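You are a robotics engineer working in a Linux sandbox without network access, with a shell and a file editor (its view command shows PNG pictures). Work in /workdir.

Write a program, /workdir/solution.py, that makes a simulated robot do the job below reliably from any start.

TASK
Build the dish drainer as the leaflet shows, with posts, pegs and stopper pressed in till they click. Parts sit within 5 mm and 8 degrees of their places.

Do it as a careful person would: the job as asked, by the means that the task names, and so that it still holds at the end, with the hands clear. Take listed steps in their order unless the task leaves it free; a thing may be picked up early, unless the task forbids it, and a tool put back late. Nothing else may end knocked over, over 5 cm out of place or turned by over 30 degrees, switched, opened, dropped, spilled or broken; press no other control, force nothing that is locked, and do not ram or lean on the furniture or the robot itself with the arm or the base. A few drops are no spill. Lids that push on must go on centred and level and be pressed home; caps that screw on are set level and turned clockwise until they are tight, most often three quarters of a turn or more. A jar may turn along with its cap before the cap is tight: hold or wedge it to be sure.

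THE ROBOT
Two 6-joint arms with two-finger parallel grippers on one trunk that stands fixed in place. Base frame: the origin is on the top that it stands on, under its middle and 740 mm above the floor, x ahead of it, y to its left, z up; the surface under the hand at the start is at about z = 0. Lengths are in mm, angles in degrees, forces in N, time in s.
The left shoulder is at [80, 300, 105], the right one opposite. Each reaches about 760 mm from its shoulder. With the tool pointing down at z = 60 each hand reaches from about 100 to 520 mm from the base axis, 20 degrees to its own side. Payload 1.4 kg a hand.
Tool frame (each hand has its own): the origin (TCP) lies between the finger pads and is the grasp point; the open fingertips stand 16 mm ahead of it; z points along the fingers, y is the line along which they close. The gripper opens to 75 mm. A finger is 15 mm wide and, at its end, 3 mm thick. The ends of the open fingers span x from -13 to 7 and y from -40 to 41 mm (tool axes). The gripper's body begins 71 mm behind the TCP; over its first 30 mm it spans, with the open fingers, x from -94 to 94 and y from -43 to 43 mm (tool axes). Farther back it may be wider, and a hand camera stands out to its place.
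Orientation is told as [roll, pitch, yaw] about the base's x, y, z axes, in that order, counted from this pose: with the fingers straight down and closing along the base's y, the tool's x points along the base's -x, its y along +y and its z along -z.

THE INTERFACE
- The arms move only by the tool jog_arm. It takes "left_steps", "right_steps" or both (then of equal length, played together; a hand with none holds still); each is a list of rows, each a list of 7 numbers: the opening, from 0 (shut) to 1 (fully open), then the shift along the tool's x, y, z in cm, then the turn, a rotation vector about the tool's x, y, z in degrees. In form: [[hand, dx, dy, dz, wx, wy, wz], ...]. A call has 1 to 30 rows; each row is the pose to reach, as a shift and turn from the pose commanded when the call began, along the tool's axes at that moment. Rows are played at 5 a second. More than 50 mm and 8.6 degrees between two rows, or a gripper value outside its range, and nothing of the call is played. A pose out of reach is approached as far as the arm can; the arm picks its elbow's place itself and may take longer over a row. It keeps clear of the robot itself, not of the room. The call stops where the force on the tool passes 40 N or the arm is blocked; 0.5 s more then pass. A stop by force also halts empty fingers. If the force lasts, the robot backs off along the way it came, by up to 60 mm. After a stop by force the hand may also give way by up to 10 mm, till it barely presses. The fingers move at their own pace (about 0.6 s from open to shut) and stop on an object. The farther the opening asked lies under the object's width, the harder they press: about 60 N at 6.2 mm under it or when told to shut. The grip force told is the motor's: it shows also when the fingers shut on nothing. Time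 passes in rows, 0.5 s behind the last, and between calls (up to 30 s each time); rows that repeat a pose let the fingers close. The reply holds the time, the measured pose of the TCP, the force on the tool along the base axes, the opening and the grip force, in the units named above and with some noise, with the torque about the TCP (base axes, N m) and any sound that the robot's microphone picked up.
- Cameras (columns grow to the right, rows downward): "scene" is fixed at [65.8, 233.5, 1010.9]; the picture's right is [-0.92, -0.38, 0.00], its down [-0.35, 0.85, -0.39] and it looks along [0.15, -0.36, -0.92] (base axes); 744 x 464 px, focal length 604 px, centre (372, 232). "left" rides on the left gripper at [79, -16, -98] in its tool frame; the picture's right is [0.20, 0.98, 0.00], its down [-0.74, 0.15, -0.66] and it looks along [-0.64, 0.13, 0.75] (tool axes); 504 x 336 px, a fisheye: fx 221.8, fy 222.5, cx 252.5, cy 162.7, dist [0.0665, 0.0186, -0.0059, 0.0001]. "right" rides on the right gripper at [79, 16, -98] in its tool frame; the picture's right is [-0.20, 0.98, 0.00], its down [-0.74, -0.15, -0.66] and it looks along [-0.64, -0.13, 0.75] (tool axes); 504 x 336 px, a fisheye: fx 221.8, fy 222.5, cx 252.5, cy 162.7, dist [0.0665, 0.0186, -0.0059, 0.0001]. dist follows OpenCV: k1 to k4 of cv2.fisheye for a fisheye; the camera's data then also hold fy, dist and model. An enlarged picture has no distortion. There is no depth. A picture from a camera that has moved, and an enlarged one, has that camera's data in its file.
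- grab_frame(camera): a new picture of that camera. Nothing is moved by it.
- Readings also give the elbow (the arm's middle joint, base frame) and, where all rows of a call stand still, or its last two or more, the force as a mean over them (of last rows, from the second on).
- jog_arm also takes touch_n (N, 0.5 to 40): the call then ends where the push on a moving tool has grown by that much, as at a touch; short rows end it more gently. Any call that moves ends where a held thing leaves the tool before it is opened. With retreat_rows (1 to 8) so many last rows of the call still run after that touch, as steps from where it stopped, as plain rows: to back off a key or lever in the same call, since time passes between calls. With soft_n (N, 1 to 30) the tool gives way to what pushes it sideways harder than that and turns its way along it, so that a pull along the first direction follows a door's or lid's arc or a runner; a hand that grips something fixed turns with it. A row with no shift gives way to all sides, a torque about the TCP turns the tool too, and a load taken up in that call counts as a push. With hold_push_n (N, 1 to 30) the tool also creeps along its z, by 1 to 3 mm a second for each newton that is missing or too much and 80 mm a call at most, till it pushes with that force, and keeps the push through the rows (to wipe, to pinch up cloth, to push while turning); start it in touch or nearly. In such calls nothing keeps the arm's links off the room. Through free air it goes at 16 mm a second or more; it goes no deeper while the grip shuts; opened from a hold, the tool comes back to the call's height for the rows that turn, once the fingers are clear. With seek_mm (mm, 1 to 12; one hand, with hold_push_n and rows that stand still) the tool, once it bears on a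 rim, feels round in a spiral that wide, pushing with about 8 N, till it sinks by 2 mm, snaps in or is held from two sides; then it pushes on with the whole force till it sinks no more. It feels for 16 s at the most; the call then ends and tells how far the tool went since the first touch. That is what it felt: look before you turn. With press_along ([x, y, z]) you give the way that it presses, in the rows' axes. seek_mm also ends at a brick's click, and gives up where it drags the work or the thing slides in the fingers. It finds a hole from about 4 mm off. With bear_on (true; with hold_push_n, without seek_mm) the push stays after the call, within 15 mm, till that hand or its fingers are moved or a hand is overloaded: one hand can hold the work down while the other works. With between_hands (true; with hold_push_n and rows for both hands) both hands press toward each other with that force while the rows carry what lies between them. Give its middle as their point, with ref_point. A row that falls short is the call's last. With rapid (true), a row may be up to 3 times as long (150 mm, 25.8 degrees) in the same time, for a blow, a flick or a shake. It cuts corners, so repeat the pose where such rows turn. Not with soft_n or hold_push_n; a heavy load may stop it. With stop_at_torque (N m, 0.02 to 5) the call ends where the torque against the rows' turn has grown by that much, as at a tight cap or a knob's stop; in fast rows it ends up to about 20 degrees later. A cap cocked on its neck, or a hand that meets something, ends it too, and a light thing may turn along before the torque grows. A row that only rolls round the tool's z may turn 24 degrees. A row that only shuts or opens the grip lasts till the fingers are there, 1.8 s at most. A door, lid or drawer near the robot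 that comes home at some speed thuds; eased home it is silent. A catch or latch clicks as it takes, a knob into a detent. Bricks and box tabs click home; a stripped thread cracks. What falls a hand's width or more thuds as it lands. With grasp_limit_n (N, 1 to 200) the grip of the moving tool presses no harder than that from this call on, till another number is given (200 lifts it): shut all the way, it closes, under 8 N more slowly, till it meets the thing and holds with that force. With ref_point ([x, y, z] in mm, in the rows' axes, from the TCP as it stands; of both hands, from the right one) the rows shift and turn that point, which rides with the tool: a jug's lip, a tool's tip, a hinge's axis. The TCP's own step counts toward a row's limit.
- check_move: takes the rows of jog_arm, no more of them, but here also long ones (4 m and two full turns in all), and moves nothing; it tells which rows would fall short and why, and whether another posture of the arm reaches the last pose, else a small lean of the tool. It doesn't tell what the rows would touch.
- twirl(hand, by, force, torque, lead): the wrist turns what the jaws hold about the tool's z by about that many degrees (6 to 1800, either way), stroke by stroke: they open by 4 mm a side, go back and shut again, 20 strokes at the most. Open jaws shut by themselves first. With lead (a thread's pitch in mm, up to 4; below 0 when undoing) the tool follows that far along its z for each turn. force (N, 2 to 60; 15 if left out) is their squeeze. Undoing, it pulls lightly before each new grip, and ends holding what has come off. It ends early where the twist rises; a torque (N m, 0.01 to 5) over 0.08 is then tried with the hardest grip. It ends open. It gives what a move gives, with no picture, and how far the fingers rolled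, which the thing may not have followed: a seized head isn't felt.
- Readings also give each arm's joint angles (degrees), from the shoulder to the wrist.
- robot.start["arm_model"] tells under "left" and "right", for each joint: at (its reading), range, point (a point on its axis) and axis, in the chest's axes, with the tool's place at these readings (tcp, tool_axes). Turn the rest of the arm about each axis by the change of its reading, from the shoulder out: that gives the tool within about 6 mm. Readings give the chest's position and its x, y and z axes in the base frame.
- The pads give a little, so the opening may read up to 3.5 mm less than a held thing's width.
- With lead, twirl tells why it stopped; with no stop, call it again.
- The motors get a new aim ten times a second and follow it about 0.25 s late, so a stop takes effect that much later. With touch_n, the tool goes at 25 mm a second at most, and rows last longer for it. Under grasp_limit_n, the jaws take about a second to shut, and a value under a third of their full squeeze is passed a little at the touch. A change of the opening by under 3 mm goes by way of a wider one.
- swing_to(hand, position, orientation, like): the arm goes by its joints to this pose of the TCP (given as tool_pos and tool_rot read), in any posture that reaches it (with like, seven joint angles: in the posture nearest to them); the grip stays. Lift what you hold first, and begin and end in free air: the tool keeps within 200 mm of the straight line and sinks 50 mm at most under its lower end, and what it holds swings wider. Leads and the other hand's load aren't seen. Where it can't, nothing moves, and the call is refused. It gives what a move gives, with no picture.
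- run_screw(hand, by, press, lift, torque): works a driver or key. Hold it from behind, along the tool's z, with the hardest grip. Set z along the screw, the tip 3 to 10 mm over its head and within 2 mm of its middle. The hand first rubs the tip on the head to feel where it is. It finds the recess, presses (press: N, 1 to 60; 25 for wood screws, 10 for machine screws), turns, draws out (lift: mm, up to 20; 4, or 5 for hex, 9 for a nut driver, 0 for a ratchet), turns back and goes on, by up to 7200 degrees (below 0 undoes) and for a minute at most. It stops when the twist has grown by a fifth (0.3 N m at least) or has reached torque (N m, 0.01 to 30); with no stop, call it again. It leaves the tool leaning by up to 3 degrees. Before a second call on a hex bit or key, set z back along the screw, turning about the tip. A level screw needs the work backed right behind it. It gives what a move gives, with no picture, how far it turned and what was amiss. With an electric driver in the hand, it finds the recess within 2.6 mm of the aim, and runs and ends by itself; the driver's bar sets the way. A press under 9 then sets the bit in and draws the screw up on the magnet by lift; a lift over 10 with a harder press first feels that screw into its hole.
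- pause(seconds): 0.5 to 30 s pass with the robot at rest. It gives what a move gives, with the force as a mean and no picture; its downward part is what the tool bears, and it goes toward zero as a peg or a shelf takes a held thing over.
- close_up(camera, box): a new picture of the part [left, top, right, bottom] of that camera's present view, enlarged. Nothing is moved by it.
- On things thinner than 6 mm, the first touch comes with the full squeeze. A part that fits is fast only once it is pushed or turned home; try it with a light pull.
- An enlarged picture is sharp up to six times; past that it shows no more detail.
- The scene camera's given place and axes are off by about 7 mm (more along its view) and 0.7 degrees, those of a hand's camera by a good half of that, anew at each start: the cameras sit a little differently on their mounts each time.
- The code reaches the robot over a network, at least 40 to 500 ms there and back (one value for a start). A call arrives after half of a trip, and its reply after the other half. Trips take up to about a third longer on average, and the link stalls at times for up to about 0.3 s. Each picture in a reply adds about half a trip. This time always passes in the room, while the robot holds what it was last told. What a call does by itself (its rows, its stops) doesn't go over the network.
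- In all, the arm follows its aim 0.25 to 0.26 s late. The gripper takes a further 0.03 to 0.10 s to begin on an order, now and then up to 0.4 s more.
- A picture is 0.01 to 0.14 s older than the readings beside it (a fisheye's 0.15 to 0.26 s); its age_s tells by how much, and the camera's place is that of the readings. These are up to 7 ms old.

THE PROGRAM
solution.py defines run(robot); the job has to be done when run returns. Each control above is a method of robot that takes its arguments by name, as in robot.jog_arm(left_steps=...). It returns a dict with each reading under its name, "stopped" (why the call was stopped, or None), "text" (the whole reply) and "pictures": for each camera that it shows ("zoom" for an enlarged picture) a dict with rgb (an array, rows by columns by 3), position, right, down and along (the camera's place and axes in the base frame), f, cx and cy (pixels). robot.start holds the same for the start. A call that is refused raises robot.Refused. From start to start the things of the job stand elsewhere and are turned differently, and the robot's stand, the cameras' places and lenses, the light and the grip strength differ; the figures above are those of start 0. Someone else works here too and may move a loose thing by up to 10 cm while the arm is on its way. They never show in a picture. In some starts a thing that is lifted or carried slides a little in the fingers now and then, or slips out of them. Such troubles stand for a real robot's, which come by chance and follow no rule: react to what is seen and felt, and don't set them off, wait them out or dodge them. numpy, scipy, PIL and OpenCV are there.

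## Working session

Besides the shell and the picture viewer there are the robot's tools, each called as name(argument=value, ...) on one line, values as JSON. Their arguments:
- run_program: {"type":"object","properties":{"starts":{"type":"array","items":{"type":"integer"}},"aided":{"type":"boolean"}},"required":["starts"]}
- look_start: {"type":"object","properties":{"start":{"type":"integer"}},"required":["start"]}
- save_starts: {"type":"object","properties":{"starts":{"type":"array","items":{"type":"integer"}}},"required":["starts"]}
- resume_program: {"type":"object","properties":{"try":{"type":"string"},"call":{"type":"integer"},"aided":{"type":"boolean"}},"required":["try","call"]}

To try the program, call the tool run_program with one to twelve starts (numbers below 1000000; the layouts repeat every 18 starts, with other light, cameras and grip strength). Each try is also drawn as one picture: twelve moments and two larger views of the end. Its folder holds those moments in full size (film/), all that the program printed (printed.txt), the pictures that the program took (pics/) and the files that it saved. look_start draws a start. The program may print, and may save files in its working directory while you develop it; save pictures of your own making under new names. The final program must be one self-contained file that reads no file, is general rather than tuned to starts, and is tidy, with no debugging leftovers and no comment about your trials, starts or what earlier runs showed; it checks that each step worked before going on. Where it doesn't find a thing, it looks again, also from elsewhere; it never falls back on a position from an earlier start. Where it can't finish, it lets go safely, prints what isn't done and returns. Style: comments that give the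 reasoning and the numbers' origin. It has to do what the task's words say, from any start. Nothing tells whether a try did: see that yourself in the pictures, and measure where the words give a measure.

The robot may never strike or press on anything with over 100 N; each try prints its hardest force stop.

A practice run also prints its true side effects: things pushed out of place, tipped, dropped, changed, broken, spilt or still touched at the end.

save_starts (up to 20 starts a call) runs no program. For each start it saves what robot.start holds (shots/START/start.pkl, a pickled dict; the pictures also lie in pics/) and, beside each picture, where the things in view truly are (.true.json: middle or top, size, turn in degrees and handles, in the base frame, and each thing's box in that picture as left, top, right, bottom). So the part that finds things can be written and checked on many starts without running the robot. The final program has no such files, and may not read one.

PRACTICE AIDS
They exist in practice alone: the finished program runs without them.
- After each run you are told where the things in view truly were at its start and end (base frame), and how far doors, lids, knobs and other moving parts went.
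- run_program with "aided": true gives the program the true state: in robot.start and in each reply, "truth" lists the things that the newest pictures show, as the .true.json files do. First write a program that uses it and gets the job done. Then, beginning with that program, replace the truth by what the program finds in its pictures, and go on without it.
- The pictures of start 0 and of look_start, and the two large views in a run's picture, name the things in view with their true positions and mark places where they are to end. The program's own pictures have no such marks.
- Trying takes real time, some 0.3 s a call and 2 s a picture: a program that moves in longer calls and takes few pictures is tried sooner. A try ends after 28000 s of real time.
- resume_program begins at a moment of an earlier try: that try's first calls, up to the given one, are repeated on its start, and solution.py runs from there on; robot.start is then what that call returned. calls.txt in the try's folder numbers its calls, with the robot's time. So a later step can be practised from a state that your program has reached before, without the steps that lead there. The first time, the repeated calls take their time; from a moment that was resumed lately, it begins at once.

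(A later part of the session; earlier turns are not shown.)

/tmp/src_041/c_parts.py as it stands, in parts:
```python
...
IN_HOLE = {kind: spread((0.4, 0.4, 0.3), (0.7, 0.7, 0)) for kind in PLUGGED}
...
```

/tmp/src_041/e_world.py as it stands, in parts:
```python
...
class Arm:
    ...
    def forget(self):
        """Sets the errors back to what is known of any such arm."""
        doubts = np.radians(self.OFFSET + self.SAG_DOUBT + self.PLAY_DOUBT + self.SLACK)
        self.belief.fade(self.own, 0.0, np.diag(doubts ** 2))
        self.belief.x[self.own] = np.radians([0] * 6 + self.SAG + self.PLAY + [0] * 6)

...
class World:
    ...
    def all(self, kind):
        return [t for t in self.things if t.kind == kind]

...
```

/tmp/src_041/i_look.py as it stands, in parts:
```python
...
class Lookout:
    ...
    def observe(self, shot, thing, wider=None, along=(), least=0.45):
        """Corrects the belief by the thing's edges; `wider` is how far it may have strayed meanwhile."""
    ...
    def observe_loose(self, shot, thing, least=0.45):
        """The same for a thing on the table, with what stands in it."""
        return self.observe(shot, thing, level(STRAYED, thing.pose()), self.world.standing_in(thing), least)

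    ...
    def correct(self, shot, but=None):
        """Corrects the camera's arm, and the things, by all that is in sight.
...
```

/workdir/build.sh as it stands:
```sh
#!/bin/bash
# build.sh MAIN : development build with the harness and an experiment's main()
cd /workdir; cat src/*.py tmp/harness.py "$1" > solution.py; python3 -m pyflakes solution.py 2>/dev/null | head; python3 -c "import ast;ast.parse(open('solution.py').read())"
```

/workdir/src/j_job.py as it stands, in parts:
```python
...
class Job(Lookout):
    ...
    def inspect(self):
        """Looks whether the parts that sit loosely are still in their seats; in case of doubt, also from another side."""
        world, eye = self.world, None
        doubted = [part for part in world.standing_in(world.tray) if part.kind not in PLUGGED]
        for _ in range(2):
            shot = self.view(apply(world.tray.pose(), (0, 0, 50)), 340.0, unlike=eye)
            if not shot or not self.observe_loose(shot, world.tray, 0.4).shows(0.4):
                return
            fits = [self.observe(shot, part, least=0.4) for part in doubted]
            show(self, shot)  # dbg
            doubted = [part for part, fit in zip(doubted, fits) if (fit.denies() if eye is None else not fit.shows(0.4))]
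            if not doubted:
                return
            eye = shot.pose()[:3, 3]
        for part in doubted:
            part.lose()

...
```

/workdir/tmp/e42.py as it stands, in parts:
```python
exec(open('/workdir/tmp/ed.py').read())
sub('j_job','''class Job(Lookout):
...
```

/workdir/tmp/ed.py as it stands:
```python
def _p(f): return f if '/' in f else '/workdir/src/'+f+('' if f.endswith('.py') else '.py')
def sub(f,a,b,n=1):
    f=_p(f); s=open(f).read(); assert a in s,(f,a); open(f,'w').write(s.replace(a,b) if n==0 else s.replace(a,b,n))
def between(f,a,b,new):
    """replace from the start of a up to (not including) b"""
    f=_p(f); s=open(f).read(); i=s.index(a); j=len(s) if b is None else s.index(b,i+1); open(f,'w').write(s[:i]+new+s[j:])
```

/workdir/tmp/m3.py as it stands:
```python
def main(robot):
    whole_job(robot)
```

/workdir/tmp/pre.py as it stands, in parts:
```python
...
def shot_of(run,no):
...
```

```bash
cd /workdir && cat > tmp/e43.py <<'E'
exec(open('/workdir/tmp/ed.py').read())
sub('j_job','''fits = [self.observe(shot, part, least=0.4) for part in doubted]''','''fits = [self.observe(shot, part, IN_HOLE[part.kind], least=0.4) for part in doubted]  # it may shift within its play''')
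E
python3 tmp/e43.py; cat > tmp/t24.py <<'E'
exec(open('/workdir/tmp/pre.py').read())
class L(Lookout):
    def __init__(s,w): s.world=w
def log(*a): print(*a)
for no in (417,420):
    w,s=shot_of('041_start158',no); job=L(w); job.observe_loose(s,w.tray,0.4)
    for p in w.all('hoop'): job.observe(s,p,IN_HOLE['hoop'],least=0.4)
E
export OMP_NUM_THREADS=1 OPENBLAS_NUM_THREADS=1; python3 tmp/t24.py | cut -c1-150; awk '/MARK done 16 /,0' runs/041_start153/log.txt | grep -v " lag \|route\| see " | cut -c1-200 | head -70
```

```text
  see right tray 0.6 523 [-1.36  1.06  0.15  0.    0.01  0.04] [397.96 -48.54  -0.47] True
  WIDER hoop 0.05 5
  see right hoop 0.86 72 [-0.3   0.14 -0.08 -0.04 -4.67  0.43] [398.02 -65.58   6.59] True
  see right hoop 0.76 61 [-0.2   0.06 -0.   -0.02 -0.01  0.12] [398.37 -38.59   6.58] True
  see right hoop 0.53 49 [ 0.    0.22  0.02 -0.03 -0.04  0.1 ] [398.91 -11.57   6.65] True
  see right hoop 0.47 41 [-0.1  -0.11  0.07  0.02 -0.02 -0.  ] [399.04  15.33   6.68] True
  see right hoop 0.44 39 [ 0.03  0.37 -0.   -0.04  0.05  0.  ] [399.66  42.46   6.53] True
  see right hoop 0.57 20 [ 0.01  0.12  0.03 -0.03  0.01 -0.02] [400.05  69.32   6.77] True
  see right tray 0.7 618 [ 1.84  1.   -0.51  0.16 -0.19 -0.21] [397.95 -49.09  -0.47] True
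  WIDER hoop 0.15 13
  see right hoop 0.42 31 [-0.16 -0.44  0.33  0.1  -4.07 -0.03] [397.49 -66.24   6.92] True
  see right hoop 0.56 15 [ 0.01 -0.06  0.02  0.01  0.01 -0.  ] [398.3  -39.21   6.59] True
  WIDER hoop 0.3 8
  see right hoop 0.62 16 [-0.24  0.04  0.4   0.01 -6.9   0.01] [398.92 -11.98   6.92] True
  see right hoop 0.5 4 [-0.    0.01  0.02 -0.   -0.    0.  ] [399.05  14.75   6.67] False
  see right hoop 0.0 0 [-0.  0. -0. -0. -0. -0.] [399.65  41.86   6.5 ] False
  see right hoop 0.3 3 [-0.   -0.02  0.02  0.01  0.    0.  ] [400.16  68.72   6.71] False
[360 1290] MARK done 16 long rail
[361 1302] PLAN short rail right 2.9 [-79.    0.   19.9] [ 0.21  0.   -0.98] [400.59  21.48  -0.16] [ 0. -0.  1.] 18 
[362 1304]  near 1.2 22.5
[365 1319]  pre [-0.26 -0.93  0.45  0.28  0.21  0.1 ]
[366 1322]  at [ 0.24  0.79  1.47  0.04 -0.2  -0.23] [-0.4  0.   1.1]
[367 1323]  shut 17.0 [-0.05  0.61  1.34  0.04 -0.12 -0.18] [-0.8 -1.1  4. ]
[368 1325]  put cost [0.08]
[368 1325]  near 1.3 16.2
[370 1344]  tips [[-1.2, 1.1, 27.5], [-1.2, 0.7, 28.4]] 0.86
[371 1346]  above [[-1.2, 1.1, 27.5], [-1.2, 0.7, 28.4]] 0.86
[372 1349]  aim  [[0.3, 0.5, 22.5], [0.3, 0.3, 22.6]]
[373 1355]  tips [[0.2, 0.6, 22.6], [0.2, 0.5, 22.7]] 0.82
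[374 1360]   text {'touch_n': 12} | 
[376 1366]  above [[-0.3, 0.8, 7.3], [-0.3, 0.7, 7.4]] 0.83
[376 1366]  half [[-0.3, 0.8, 7.3], [-0.3, 0.7, 7.4]] [0.3 0.7 1.3]
[377 1368]   text {'touch_n': 12} | 
[377 1368]  in [[-0.7, -0.4, 2.1], [-0.7, -0.0, 2.6]] [ 0.5 -0.3  1.3] True
[380 1374] MARK done 17 short rail
[381 1382] PLAN short rail right 2.2 [-50.27   0.    19.9 ] [ 0.21  0.   -0.98] [399.32 -25.23  -0.22] [ 0. -0.  1.] 12 
[382 1384]  near 1.2 16.9
[384 1392]   review right tray 0.58 604
[384 1392]  pre [ 1.81 -2.51  0.29  0.31  0.35  0.18]
[385 1395]  at [ 0.08  1.22  0.85  0.21  0.13 -0.36] [-1.5 -0.3  1.6]
[386 1397]  shut 17.1 [ 1.    0.9   0.41  0.25  0.07 -0.37] [-3.9 -2.4  0.9]
[387 1399]  put cost [0.15]
[387 1399]  near 1.1 16.2
[388 1402]   text {} | stopped in row 8 (right hand): the held thing left the tool; the commanded pose is now the measured one
[388 1402]   STOP stopped in row 8 (right hand): the held thing left the tool; the commanded pose is now the measured one
[389 1403] TROUBLE the short rail slipped out of the fingers
[389 1403] MARK trouble
[402 1431]   lead short rail [395.07 -27.45   0.  ] [0. 0. 1.] 1.0 [(1.0, 60)] True (np.float64(1.0), np.False_)
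[402 1431]   lead short rail [389.68 -29.89  13.16] [0.02 0.   1.  ] 0.85 [(1.0, 61)] False False
[402 1431]   lead short rail [393.79 -35.06   9.  ] [-0.03  1.    0.  ] 1.0 [(0.81, 48)] True (np.float64(0.8125), np.False_)
[402 1432]   lead short rail [393.62 -21.28   9.  ] [ 0.03 -1.    0.  ] 1.0 [(0.81, 47)] True (np.float64(0.8085106382978723), np.False_)
[402 1432]   lead short rail [388.33 -21.75  22.55] [ 0.01 -1.   -0.08] 0.85 [(0.65, 48)] False False
[402 1432]   lead short rail [388.33 -38.16  21.93] [-0.01  1.    0.07] 0.85 [(0.71, 48)] False False
[402 1433]  look at [395.07 -27.45   7.  ] ['short rail']
[405 1441]   try hole short rail [404.59 -78.95  74.69] 0.11 11
[405 1447]   lead short rail [395.16 -27.21   0.  ] [0. 0. 1.] 1.0 [(1.0, 90), (1.0, 60)] True (np.float64(1.15), True)
[405 1448]   lead short rail [395.13 -32.12   9.  ] [-0.01  1.    0.  ] 1.0 [(0.53, 77), (0.53, 47)] True (np.float64(0.5321912130422768), np.False_)
[405 1449]   lead short rail [395.21 -18.05   9.  ] [ 0. -1.  0.] 1.0 [(0.53, 78), (0.53, 47)] True (np.float64(0.5287779596290234), np.False_)
[405 1449]   lead short rail [395.15 -27.21   0.  ] [0. 0. 1.] 1.0 [(1.0, 90), (1.0, 60)] True (np.float64(1.15), True)
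[405 1450]   lead short rail [397.49 -35.93   7.73] [ 0.01  0.97 -0.24] 0.85 [(0.95, 76), (0.6, 47)] False False
[405 1452]   lead short rail [397.94 -22.12   4.64] [-0.02 -0.97  0.24] 0.85 [(0.95, 78), (0.55, 47)] False False
[405 1453]   lead short rail [396.36 -27.12  -0.68] [ 0.01 -0.01  1.  ] 0.85 [(1.0, 90), (1.0, 60)] True (np.float64(1.0), True)
[405 1454]   lead short rail [395.18 -18.17   9.  ] [ 0. -1.  0.] 1.0 [(0.53, 79), (0.53, 47)] True (np.float64(0.5317802316186372), np.False_)
[405 1454]   lead short rail [395.21 -32.47   9.  ] [-0.01  1.    0.  ] 1.0 [(0.58, 77), (0.53, 47)] True (np.float64(0.5581652390163028), np.False_)
[405 1459] PLAN short rail right 2.6 [-35.91   0.    19.9 ] [ 0.21  0.   -0.98] [395.16 -27.21   0.  ] [0. 0. 1.] 18 
[406 1464]  near 2.7 17.0
[410 1479]  pre [ 1.59 -2.12 -0.2   0.46  0.87  0.21]
[411 1483]  at [-0.64  0.2   1.84 -0.25 -0.41  0.15] [-0.6  0.1  0.9]
[412 1484]  shut 17.1 [-0.63  0.21  1.44 -0.23 -0.42  0.25] [-2.1 -1.8  2. ]
[413 1486]  put cost [0.65]
[413 1486]  near 1.1 16.2
[414 1489]   text {} | stopped in row 7 (right hand): the held thing left the tool; the commanded pose is now the measured one
[414 1489]   STOP stopped in row 7 (right hand): the held thing left the tool; the commanded pose is now the measured one
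[415 1490] TROUBLE the short rail slipped out of the fingers
[415 1490] MARK trouble
[428 1514]   lead short rail [391.6 -27.9   0. ] [0. 0. 1.] 1.0 [(1.0, 60)] True (np.float64(1.0), np.False_)
[428 1515]   lead short rail [386.32 -30.55  12.82] [0.03 0.02 1.  ] 0.85 [(1.0, 61)] False False
[428 1515]   lead short rail [390.56 -35.53   9.  ] [-0.06  1.    0.  ] 1.0 [(0.79, 48)] True (np.float64(0.7916666666666666), np.False_)
[428 1515]   lead short rail [385.16 -38.63  21.57] [-0.04  1.    0.07] 0.85 [(0.65, 48)] False False
[428 1515]   lead short rail [390.02 -21.51   9.  ] [ 0.06 -1.    0.  ] 1.0 [(0.74, 47)] True (np.float64(0.7446808510638298), np.False_)
[428 1515]   lead short rail [384.68 -23.08  21.95] [ 0.05 -1.   -0.04] 0.85 [(0.85, 48)] False False
[428 1515]  look at [391.6 -27.9   7. ] ['short rail']
[430 1525]   try hole short rail [404.66 -78.83  74.63] 0.16 23
[430 1529]   lead short rail [391.32 -27.64   0.  ] [0. 0. 1.] 1.0 [(1.0, 100), (1.0, 60)] True (np.float64(1.15), True)
[430 1530]   lead short rail [389.55 -33.53   9.  ] [-0.03  1.    0.  ] 1.0 [(0.5, 88), (0.54, 48)] True (np.float64(0.5208333333333333), np.False_)
[430 1530]   lead short rail [391.26 -18.48   9.  ] [ 0.04 -1.    0.  ] 1.0 [(0.53, 90), (0.53, 47)] True (np.float64(0.5326241134751772), np.False_)
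[430 1530]   lead short rail [391.32 -27.64   0.  ] [0. 0. 1.] 1.0 [(1.0, 100), (1.0, 60)] True (np.float64(1.15), True)
```

```bash
cd /workdir && for d in runs/0[234]*; do [ -f $d/log.txt ] || continue; grep -q "slipped" $d/log.txt || continue; echo "== $(basename $d)"; grep -v " see \| lag \|lead\|review\| try " $d/log.txt | grep -B7 "TROUBLE.*slipped" | grep "route\|STOP\|TROUBLE\|shut\|MARK done\|sunk\|pushed\|aim\|half" | cut -c1-150 | sed 's/; the commanded.*//'; done
```

```text
== 023_start19
[202 659]  shut 14.7 [ 0.11  0.17 -2.73 -0.16 -0.15 -0.14] [ 1.8 -2.   4.2]
[203 663]   route 3 -1.0 11.9 [11.86 17.49]
[204 672]   STOP heard: thud / stopped in row 23 (left hand): the held thing left the tool
[205 673] TROUBLE the post slipped out of the fingers
== 024_start27
[175 670]  shut 14.4 [ 0.1   1.42 -0.83 -0.18 -0.1   0.08] [1.4 3.4 3.6]
[176 674]   route 3 0 10.5 [10.52 14.  ] [75.27 77.31] 161 True
[177 685]   STOP heard: thud / stopped in row 28 (right hand): the held thing left the tool
[178 687] TROUBLE the post slipped out of the fingers
== 024_start33
[317 1251]  shut 16.8 [-1.02  1.48 -0.31 -0.01 -0.18 -0.26] [1.2 0.  3.6]
[318 1255]   route 3 0 16.2 [23.06 16.16] [ 41.98 124.27] 164 True
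[319 1259]   STOP stopped in row 8 (right hand): the held thing left the tool
[320 1261] TROUBLE the long rail slipped out of the fingers
[363 1453]  shut 17.1 [-0.23 -0.01 -1.11 -0.21 -0.01  0.16] [0.  1.8 4. ]
[364 1457]   route 3 0 16.1 [20.79 16.14] [ 39.06 123.84] 284 True
[365 1464]   STOP stopped in row 9 (right hand): the held thing left the tool
[366 1465] TROUBLE the long rail slipped out of the fingers
== 024_start35
[349 1412]  shut 17.0 [ 0.34 -0.04  0.04 -0.18  0.19  0.22] [ 0.  -0.4  4.1]
[350 1414]   route 3 0 16.0 [18.3  16.05] [ 40.26 124.5 ] 131 True
[351 1418]   STOP stopped in row 10 (right hand): the held thing left the tool
[352 1419] TROUBLE the long rail slipped out of the fingers
== 024_start37
[526 2176]  shut 16.9 [-0.58 -0.5  -0.86 -0.19 -0.5   0.09] [1.5 5.6 5.8]
[527 2179]   route 3 0 14.6 [14.58 16.07] [ 43.83 124.04] 157 True
[528 2183]   STOP hardest press of base, trunk or arm so far: 60 N / stops so far: 11 / stopped in row 8 (right hand): the held thing left the tool; t
[529 2184] TROUBLE the short rail slipped out of the fingers
== 024_start39
[434 1746]  shut 17.2 [ 0.2   0.77  0.39  0.15 -0.28 -0.09] [-0.5  0.5 -0.2]
[435 1748]   route 3 0 5.4 [ 5.42 16.19] [ 42.7  124.74] 140 True
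[436 1751]   STOP stopped in row 9 (right hand): the held thing left the tool
[437 1752] TROUBLE the short rail slipped out of the fingers
== 024_start42
[376 1554]  shut 16.9 [-0.96  1.34 -0.93 -0.11 -0.16  0.14] [0.3 2.8 4.2]
[377 1558]   route 3 0 16.2 [22.84 16.17] [ 40.18 123.81] 158 True
[378 1563]   STOP stopped in row 9 (right hand): the held thing left the tool
[379 1564] TROUBLE the short rail slipped out of the fingers
[421 1719]  shut 17.0 [ 0.21 -0.51 -0.7   0.19 -0.29 -0.  ] [-3.9 -0.9  0. ]
[422 1721]   route 3 0 16.2 [23.26 16.18] [ 41.22 124.93] 131 True
[423 1723]   STOP stopped in row 7 (right hand): the held thing left the tool
[424 1724] TROUBLE the short rail slipped out of the fingers
== 025_start100
[66 367]  shut 9.1 [ 0.59  0.09  0.03  0.11 -0.22  0.  ] [-0.2 -0.8  3.1]
[67 370]   route 3 0 11.8 [11.82 14.  ] [106.26 109.21] 186 True
[71 387] TROUBLE the hoop slipped out of the fingers
[175 868]  shut 9.0 [-1.35  0.53  0.37 -0.2  -0.24  0.12] [-0.8  0.6  3.3]
[176 871]   route 3 0 12.0 [11.99 14.  ] [105.84 109.49] 195 True
[180 890] TROUBLE the hoop slipped out of the fingers
[205 961]  shut 8.7 [-1.15  1.03 -0.67 -0.2  -0.13  0.05] [-4.1  1.5  0.6]
[206 965]   route 3 0 11.1 [11.11 14.  ] [103.67 108.34] 193 True
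[211 987] TROUBLE the hoop slipped out of the fingers
[240 1088]  shut 8.8 [-0.94  1.17 -1.56 -0.45 -0.31  0.09] [4.8 0.  4.8]
[241 1090]   route 3 0 14.0 [14.68 14.  ] [106.47 107.48] 196 True
[246 1107] TROUBLE the hoop slipped out of the fingers
[373 1656]  shut 2.4 [ 1.09 -1.03  0.56 -0.08  0.28 -0.21] [ 0.2 -0.4  8.4]
[374 1660]   route 3 0 14.0 [23.71 14.  ] [102.45 110.33] 252 True
[378 1678] TROUBLE the cup slipped out of the fingers
[533 2409]  shut 17.0 [-0.56  1.35 -0.94 -0.48 -0.08  0.17] [0.1 4.  5.5]
[534 2413]   route 3 0 16.2 [17.12 16.15] [ 39.01 124.33] 162 True
[538 2427] TROUBLE the short rail slipped out of the fingers
== 025_start101
[96 536]  shut 9.1 [-0.23 -0.85  0.35  0.09  0.05  0.14] [0.5 0.3 4.5]
[97 539]   route 3 0 10.9 [10.93 14.  ] [106.04 108.68] 180 True
[101 549] TROUBLE the hoop slipped out of the fingers
[268 1274]  shut 14.7 [ 1.07 -0.54 -0.59  0.16 -0.09  0.04] [-0.3 -4.   0. ]
[269 1280]   route 3 0.1 11.7 [11.66 14.  ] [77.29 75.87] 141 True
[273 1293] TROUBLE the post slipped out of the fingers
[348 1599]  shut 14.4 [ 1.95 -0.98  0.6   0.37  0.17  0.03] [-0.7  0.   4.3]
[349 1603]   route 3 0 11.0 [10.99 14.  ] [78.24 79.69] 155 True
[353 1618] TROUBLE the post slipped out of the fingers
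[436 1936]  shut 14.6 [ 0.87 -1.89 -0.84 -0.3  -0.21  0.08] [0.5 1.7 3.5]
[437 1939]   route 3 0 10.5 [10.53 14.  ] [75.88 77.2 ] 141 True
[441 1948] TROUBLE the post slipped out of the fingers
[555 2386]  shut 14.3 [ 1.33 -0.12  1.27 -0.08  0.01 -0.17] [1.3 0.7 4.8]
[556 2389]   route 3 0 13.8 [13.85 14.  ] [104.13 104.09] 185 True
[560 2402] TROUBLE the peg slipped out of the fingers
[673 2898]  shut 2.4 [-0.15 -0.75 -1.19  0.29 -0.    0.05] [-1.6  3.8  1.3]
[674 2901]   route 3 1.0 13.1 [24.22 13.1 ] [100.79 108.29] 239 True
[678 2909] TROUBLE the cup slipped out of the fingers
== 025_start102
[141 703]  shut 8.5 [-0.84  0.19  0.42  0.02  0.01  0.11] [-5.4  0.3 -0.2]
[142 706]   route 3 0 13.9 [13.87 14.  ] [108.27 109.33] 178 True
[146 723] TROUBLE the hoop slipped out of the fingers
[209 1017]  shut 14.6 [ 0.4   0.35 -0.1   0.01  0.14  0.01] [-3.3 -6.2 -0.2]
[210 1021]   route 3 0 13.5 [13.46 14.  ] [78.85 78.63] 161 True
[214 1037] TROUBLE the post slipped out of the fingers
[362 1718]  shut 14.0 [ 2.19  0.79 -0.93 -0.27  0.22  0.19] [-1.7  0.3  0.9]
[363 1722]   route 3 4.4 8.2 [ 8.22 14.  ] [ 98.35 103.73] 199 True
[368 1744] TROUBLE the peg slipped out of the fingers
[417 1977]  shut 52.7 [ 1.26 -0.25  0.17  0.3   0.5  -0.02] [-0.7  1.4  0.8]
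[418 1980]   route 3 7.5 14.0 [15.99 14.01] [ 96.26 104.93] 133 True
[422 1995] TROUBLE the cup slipped out of the fingers
== 025_start103
[77 410]  shut 9.0 [ 0.22 -0.86  0.91 -0.07  0.05  0.03] [-3.6  3.6  0.6]
[78 414]   route 3 0 12.6 [12.61 14.  ] [108.   109.52] 198 True
[82 429] TROUBLE the hoop slipped out of the fingers
[187 918]  shut 8.8 [ 1.41  0.13  0.09  0.07  0.26 -0.21] [-1.4  2.   1. ]
[188 921]   route 3 0 10.5 [10.55 14.  ] [105.22 109.56] 188 True
[192 930] TROUBLE the hoop slipped out of the fingers
[399 1872]  shut 2.1 [ 1.45 -1.32  2.1   0.24 -0.    0.08] [-0.2 -1.1 -0.1]
[400 1876]   route 3 3.7 0.6 [ 0.62 13.63] [104.49 111.37] 236 True
[404 1890] TROUBLE the cup slipped out of the fingers
[669 2930]  shut 17.2 [-0.44  0.04 -0.1   0.02 -0.18  0.  ] [-0.2 -0.6  4.4]
[670 2933]   route 3 0 16.1 [22.02 16.12] [ 40.84 125.05] 162 True
[674 2945] TROUBLE the short rail slipped out of the fingers
== 025_start104
[103 535]  shut 8.8 [ 0.7  -0.34  0.12  0.01  0.14 -0.04] [-4.8  0.7 -0.1]
[104 538]   route 3 1.8 6.5 [ 6.46 14.  ] [108.91 109.26] 192 True
[109 559] TROUBLE the hoop slipped out of the fingers
[299 1414]  shut 13.8 [-0.12  0.25  0.45  0.03 -0.26 -0.21] [-1.6  0.9  2.4]
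[300 1418]   route 3 1.3 13.8 [14.21 14.  ] [103.03 102.62] 153 True
[304 1432] TROUBLE the peg slipped out of the fingers
== 025_start105
[26 158]  shut 14.3 [ 1.9  -0.07 -0.1  -0.17  0.3   0.01] [-1.2 -4.6  3.9]
[27 164]   route 3 0 14.0 [20.07 14.  ] [60.13 73.48] 151 True
[31 184] TROUBLE the stopper slipped out of the fingers
[243 1127]  shut 8.7 [ 1.1   0.11 -0.07 -0.03  0.1  -0.26] [-0.3  0.4  3.6]
[244 1130]   route 3 0.5 13.8 [13.79 14.  ] [108.53 108.62] 189 True
[248 1141] TROUBLE the hoop slipped out of the fingers
[336 1575]   route 1 0 28.4 [28.77 40.  ] [232.37 264.55] 266 False
[337 1593]   route 2 0 29.7 [40. 40.] [205.41 118.1 ] 205 True
[338 1616]   STOP heard: pop / stopped in row 27 (right hand): the held thing left the tool
[339 1621] TROUBLE the post slipped out of the fingers
== 025_start106
[20 97]  shut 14.2 [-0.56  0.23 -0.36 -0.19 -0.27 -0.11] [ 0.9 -0.6  4.7]
[21 101]   route 1 0 6.3 [ 6.26 14.  ] [59.05 72.81] 80 True
[25 110] TROUBLE the stopper slipped out of the fingers
[301 1299]  shut 52.8 [ 0.38 -1.17  0.01  0.12  0.16  0.31] [-0.4  1.1  1.2]
[302 1303]   route 3 0 14.0 [23.59 14.  ] [ 96.39 101.6 ] 156 True
[306 1317] TROUBLE the cup slipped out of the fingers
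[331 1442]  shut 2.0 [ 1.19 -0.22  0.06  0.18  0.21 -0.11] [0.4 0.  4.6]
[332 1444]   route 3 0.7 14.0 [23.15 14.  ] [101.45 107.61] 161 True
[336 1454] TROUBLE the cup slipped out of the fingers
== 025_start107
[22 76]  shut 14.1 [-0.09 -2.02 -0.13 -0.18 -0.2   0.05] [-5.5 -5.2  0.9]
[23 79]   route 3 0.6 14.0 [15.95 14.  ] [70.86 81.  ] 143 True
[27 96] TROUBLE the stopper slipped out of the fingers
[85 448]  shut 8.6 [-0.23 -0.34 -0.74  0.   -0.   -0.23] [ 0.9 -0.3  4.6]
[86 450]   route 3 0 11.3 [11.27 14.  ] [107.17 108.06] 181 True
[90 464] TROUBLE the hoop slipped out of the fingers
[191 894]  shut 8.6 [ 0.77  0.95  0.67  0.05  0.21 -0.2 ] [-1.4  1.6  2.2]
[192 897]   route 3 0 13.2 [13.24 14.  ] [108.15 109.7 ] 198 True
[196 913] TROUBLE the hoop slipped out of the fingers
[459 2102]  shut 17.1 [-0.71  0.34 -1.51  0.12  0.19  0.04] [-0.6 -0.2  3.1]
[460 2105]   route 3 0.4 16.1 [21.24 16.13] [ 38.77 122.49] 136 True
[464 2122] TROUBLE the long rail slipped out of the fingers
== 025_start108
[221 1056]  shut 14.3 [ 1.25 -0.38 -0.77 -0.    0.15  0.11] [-3.3  0.5  3.2]
[222 1059]   route 3 1.8 11.4 [11.35 14.  ] [76.71 78.14] 122 True
[226 1066] TROUBLE the post slipped out of the fingers
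[338 1523]  shut 13.9 [-1.09  0.02 -0.42 -0.34 -0.   -0.01] [-0.8 -0.9  4. ]
[339 1526]   route 1 0 20.3 [20.29 40.  ] [ 81.75 264.55] 265 False
[340 1534]   route 3 0 11.2 [11.25 14.  ] [ 98.95 101.71] 180 True
[344 1549] TROUBLE the peg slipped out of the fingers
== 025_start109
[34 226]  shut 14.0 [-0.55  1.07 -0.81 -0.04 -0.12 -0.01] [ 0.1 -1.1  2.6]
[35 233]   route 1 0 37.1 [40. 40.] [258.52 264.55] 267 False
[36 249]   route 3 0 8.0 [ 8.03 14.  ] [61.89 75.76] 197 True
[40 275] TROUBLE the stopper slipped out of the fingers
[152 718]  shut 8.8 [ 0.36 -0.81 -1.42  0.04 -0.04  0.28] [1.  0.8 1.1]
[153 722]   route 3 0 13.8 [13.77 14.  ] [106.82 107.89] 192 True
[157 730] TROUBLE the hoop slipped out of the fingers
[243 1073]  shut 14.5 [ 2.49 -0.36  0.9  -0.23  0.16 -0.11] [-3.7 -6.7 -0.4]
[244 1076]   route 3 0 13.5 [13.48 14.  ] [81.01 79.87] 157 True
[248 1085] TROUBLE the post slipped out of the fingers
[367 1599]  shut 13.9 [ 1.78  1.61 -0.1  -0.16  0.45 -0.07] [-5.8 -7.5 -0.3]
[368 1602]   route 3 0 12.5 [12.46 14.  ] [102.3  103.39] 187 True
[372 1618] TROUBLE the peg slipped out of the fingers
== 025_start110
[47 224]  shut 8.9 [ 0.56 -1.09  0.03  0.07 -0.04  0.14] [-2.6  2.9  0.2]
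[48 228]   route 3 0 11.5 [11.47 14.  ] [106.16 109.06] 181 True
[52 249] TROUBLE the hoop slipped out of the fingers
[442 1989]  shut 13.8 [ 3.42 -0.03  0.73  0.28  0.54  0.09] [-6.2 -6.   0.3]
[443 1992]   route 3 0 14.0 [14.55 14.  ] [105.92 105.33] 164 True
[447 2000] TROUBLE the peg slipped out of the fingers
[618 2692]  shut 17.0 [ 0.48 -0.15 -0.76  0.06 -0.02 -0.13] [0.5 0.2 3. ]
[619 2696]   route 3 0 16.1 [23.18 16.14] [ 41.1  125.59] 135 True
[623 2706] TROUBLE the long rail slipped out of the fingers
[666 2854]  shut 17.1 [ 1.12  0.02 -0.04  0.19 -0.06 -0.09] [-3.7 -3.   0.9]
[667 2856]   route 3 0 16.2 [22.68 16.16] [ 41.95 125.93] 164 True
[671 2866] TROUBLE the short rail slipped out of the fingers
== 025_start111
[63 331]  shut 8.9 [ 0.44  0.68  0.97  0.2  -0.03  0.15] [-1.5  1.9  2. ]
[64 335]   route 3 0.1 12.8 [12.75 14.  ] [108.54 109.6 ] 184 True
[68 354] TROUBLE the hoop slipped out of the fingers
[184 885]  shut 8.8 [-0.82  0.36 -0.99  0.01 -0.17  0.25] [-2.4  3.1  0.6]
[185 888]   route 3 0.1 13.2 [13.22 14.  ] [106.51 107.5 ] 184 True
[189 901] TROUBLE the hoop slipped out of the fingers
[624 2959]   route 3 0 15.3 [15.33 17.95] [117.62 107.97] 131 False
[628 2971]  shut 52.8 [ 0.98 -1.03  0.46  0.33  0.35 -0.09] [-3.2  3.8 -0.3]
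[630 2977]   route 1 0 4.5 [ 4.49 40.  ] [ 96.72 125.55] 128 True
[634 2986] TROUBLE the cup slipped out of the fingers
[917 3854]   STOP the right forearm leant on something, up to 47 N / hardest press of base, trunk or arm so far: 50 N / stops so far: 26, the hardest 
[918 3855] TROUBLE stopped in row 8 (right hand): the arm was blocked (forearm on something outside)
[923 3861]   route 1 0 25.8 [40.   25.76] [184.01  94.07] 184 True
[924 3863]   STOP heard: thud / hardest press of base, trunk or arm so far: 50 N / stops so far: 26, the hardest at 57 N / stopped in row 7 (right han
[925 3863] TROUBLE the cup slipped out of the fingers
== 026_start59
[321 1175]  shut 16.9 [ 0.14 -0.44 -0.29  0.11  0.07 -0.04] [1.7 1.5 5. ]
[322 1178]   route 3 0 15.9 [21.59 16.01] [ 40.83 124.05] 127 True
[323 1181]   STOP stopped in row 8 (right hand): the held thing left the tool
[324 1182] TROUBLE the long rail slipped out of the fingers
== 032_start44
[475 1556]  shut 17.0 [-2.88 -1.13  0.28 -0.11 -0.09 -0.03] [-3.3  1.8  1.4]
[476 1558]   route 2 0 15.9 [24.52 16.2 ] [ 42.81 125.58] 134 True
[477 1560]   STOP stopped in row 8 (left hand): the held thing left the tool
[478 1561] TROUBLE the short rail slipped out of the fingers
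== 032_start49
[558 1869]  shut 16.9 [ 0.37 -0.45 -0.44  0.03 -0.17  0.07] [-1.5 -0.6  2.8]
[559 1871]   route 3 0 16.1 [21.51 16.13] [ 39.98 125.  ] 132 True
[560 1874]   STOP stopped in row 11 (right hand): the held thing left the tool
[561 1875] TROUBLE the short rail slipped out of the fingers
== 032_start59
[396 1392]   route 3 0 17.9 [25.98 17.88] [126.71  49.24] 157 False
[401 1409]  shut 17.0 [ 0.19 -0.6  -0.21 -0.09 -0.2  -0.16] [-0.4  0.3  3.1]
[402 1411] TROUBLE the short rail slipped out of the fingers
== 034_start81
[377 1372]  shut 17.0 [-1.35  0.48  0.26 -0.08 -0.34  0.32] [-1.9 -2.3  0.6]
[378 1374]   route 3 0 16.2 [21.86 16.16] [ 40.79 125.13] 162 True
[379 1377]   STOP stopped in row 7 (right hand): the held thing left the tool
[380 1378] TROUBLE the short rail slipped out of the fingers
== 035_start86
[347 1191]  shut 16.9 [-0.59 -0.82  0.2   0.07 -0.18 -0.28] [-1.1 -2.2  2.3]
[348 1193]   route 3 0 16.2 [23.06 16.17] [ 41.89 123.93] 179 True
[349 1195]   STOP stopped in row 8 (right hand): the held thing left the tool
[350 1196] TROUBLE the long rail slipped out of the fingers
== 035_start93
[99 359]   route 1 0 31.2 [31.24 40.  ] [246.12 264.55] 265 False
[100 362]   route 1 0 14.0 [40. 14.] [242.49  76.62] 242 True
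[103 381]  aim  [[1.1, 0.2, 17.8]]
[105 392]   STOP stopped in row 8 (right hand): the held thing left the tool
[106 393] TROUBLE the stopper slipped out of the fingers
== 037_start119
[85 341]  shut 8.5 [-0.79  1.26  0.13 -0.03 -0.18  0.06] [-2.6  1.8  0.5]
[86 345]   route 3 0.1 10.7 [10.68 14.  ] [105.54 108.09] 195 True
[87 350]   STOP stopped in row 14 (right hand): the held thing left the tool
[88 351] TROUBLE the hoop slipped out of the fingers
[429 1610]  shut 17.2 [ 0.48 -0.37  0.38 -0.23 -0.29  0.06] [-0.9 -0.3  1.1]
[430 1613]   route 3 0 16.1 [19.4  16.07] [ 39.94 125.2 ] 161 True
[431 1617]   STOP stopped in row 8 (right hand): the held thing left the tool
[432 1617] TROUBLE the short rail slipped out of the fingers
== 041_start153
[386 1397]  shut 17.1 [ 1.    0.9   0.41  0.25  0.07 -0.37] [-3.9 -2.4  0.9]
[387 1400]   route 3 0 16.2 [21.92 16.19] [ 40.98 126.2 ] 137 True
[388 1402]   STOP stopped in row 8 (right hand): the held thing left the tool
[389 1403] TROUBLE the short rail slipped out of the fingers
[412 1484]  shut 17.1 [-0.63  0.21  1.44 -0.23 -0.42  0.25] [-2.1 -1.8  2. ]
[413 1487]   route 3 0 16.2 [26.76 16.19] [ 48.48 127.03] 138 True
[414 1489]   STOP stopped in row 7 (right hand): the held thing left the tool
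[415 1490] TROUBLE the short rail slipped out of the fingers
```

```bash
cd /workdir && ./build.sh tmp/m3.py; rm -rf /tmp/src_042; cp -r src /tmp/src_042
```

```text
(no output)
```

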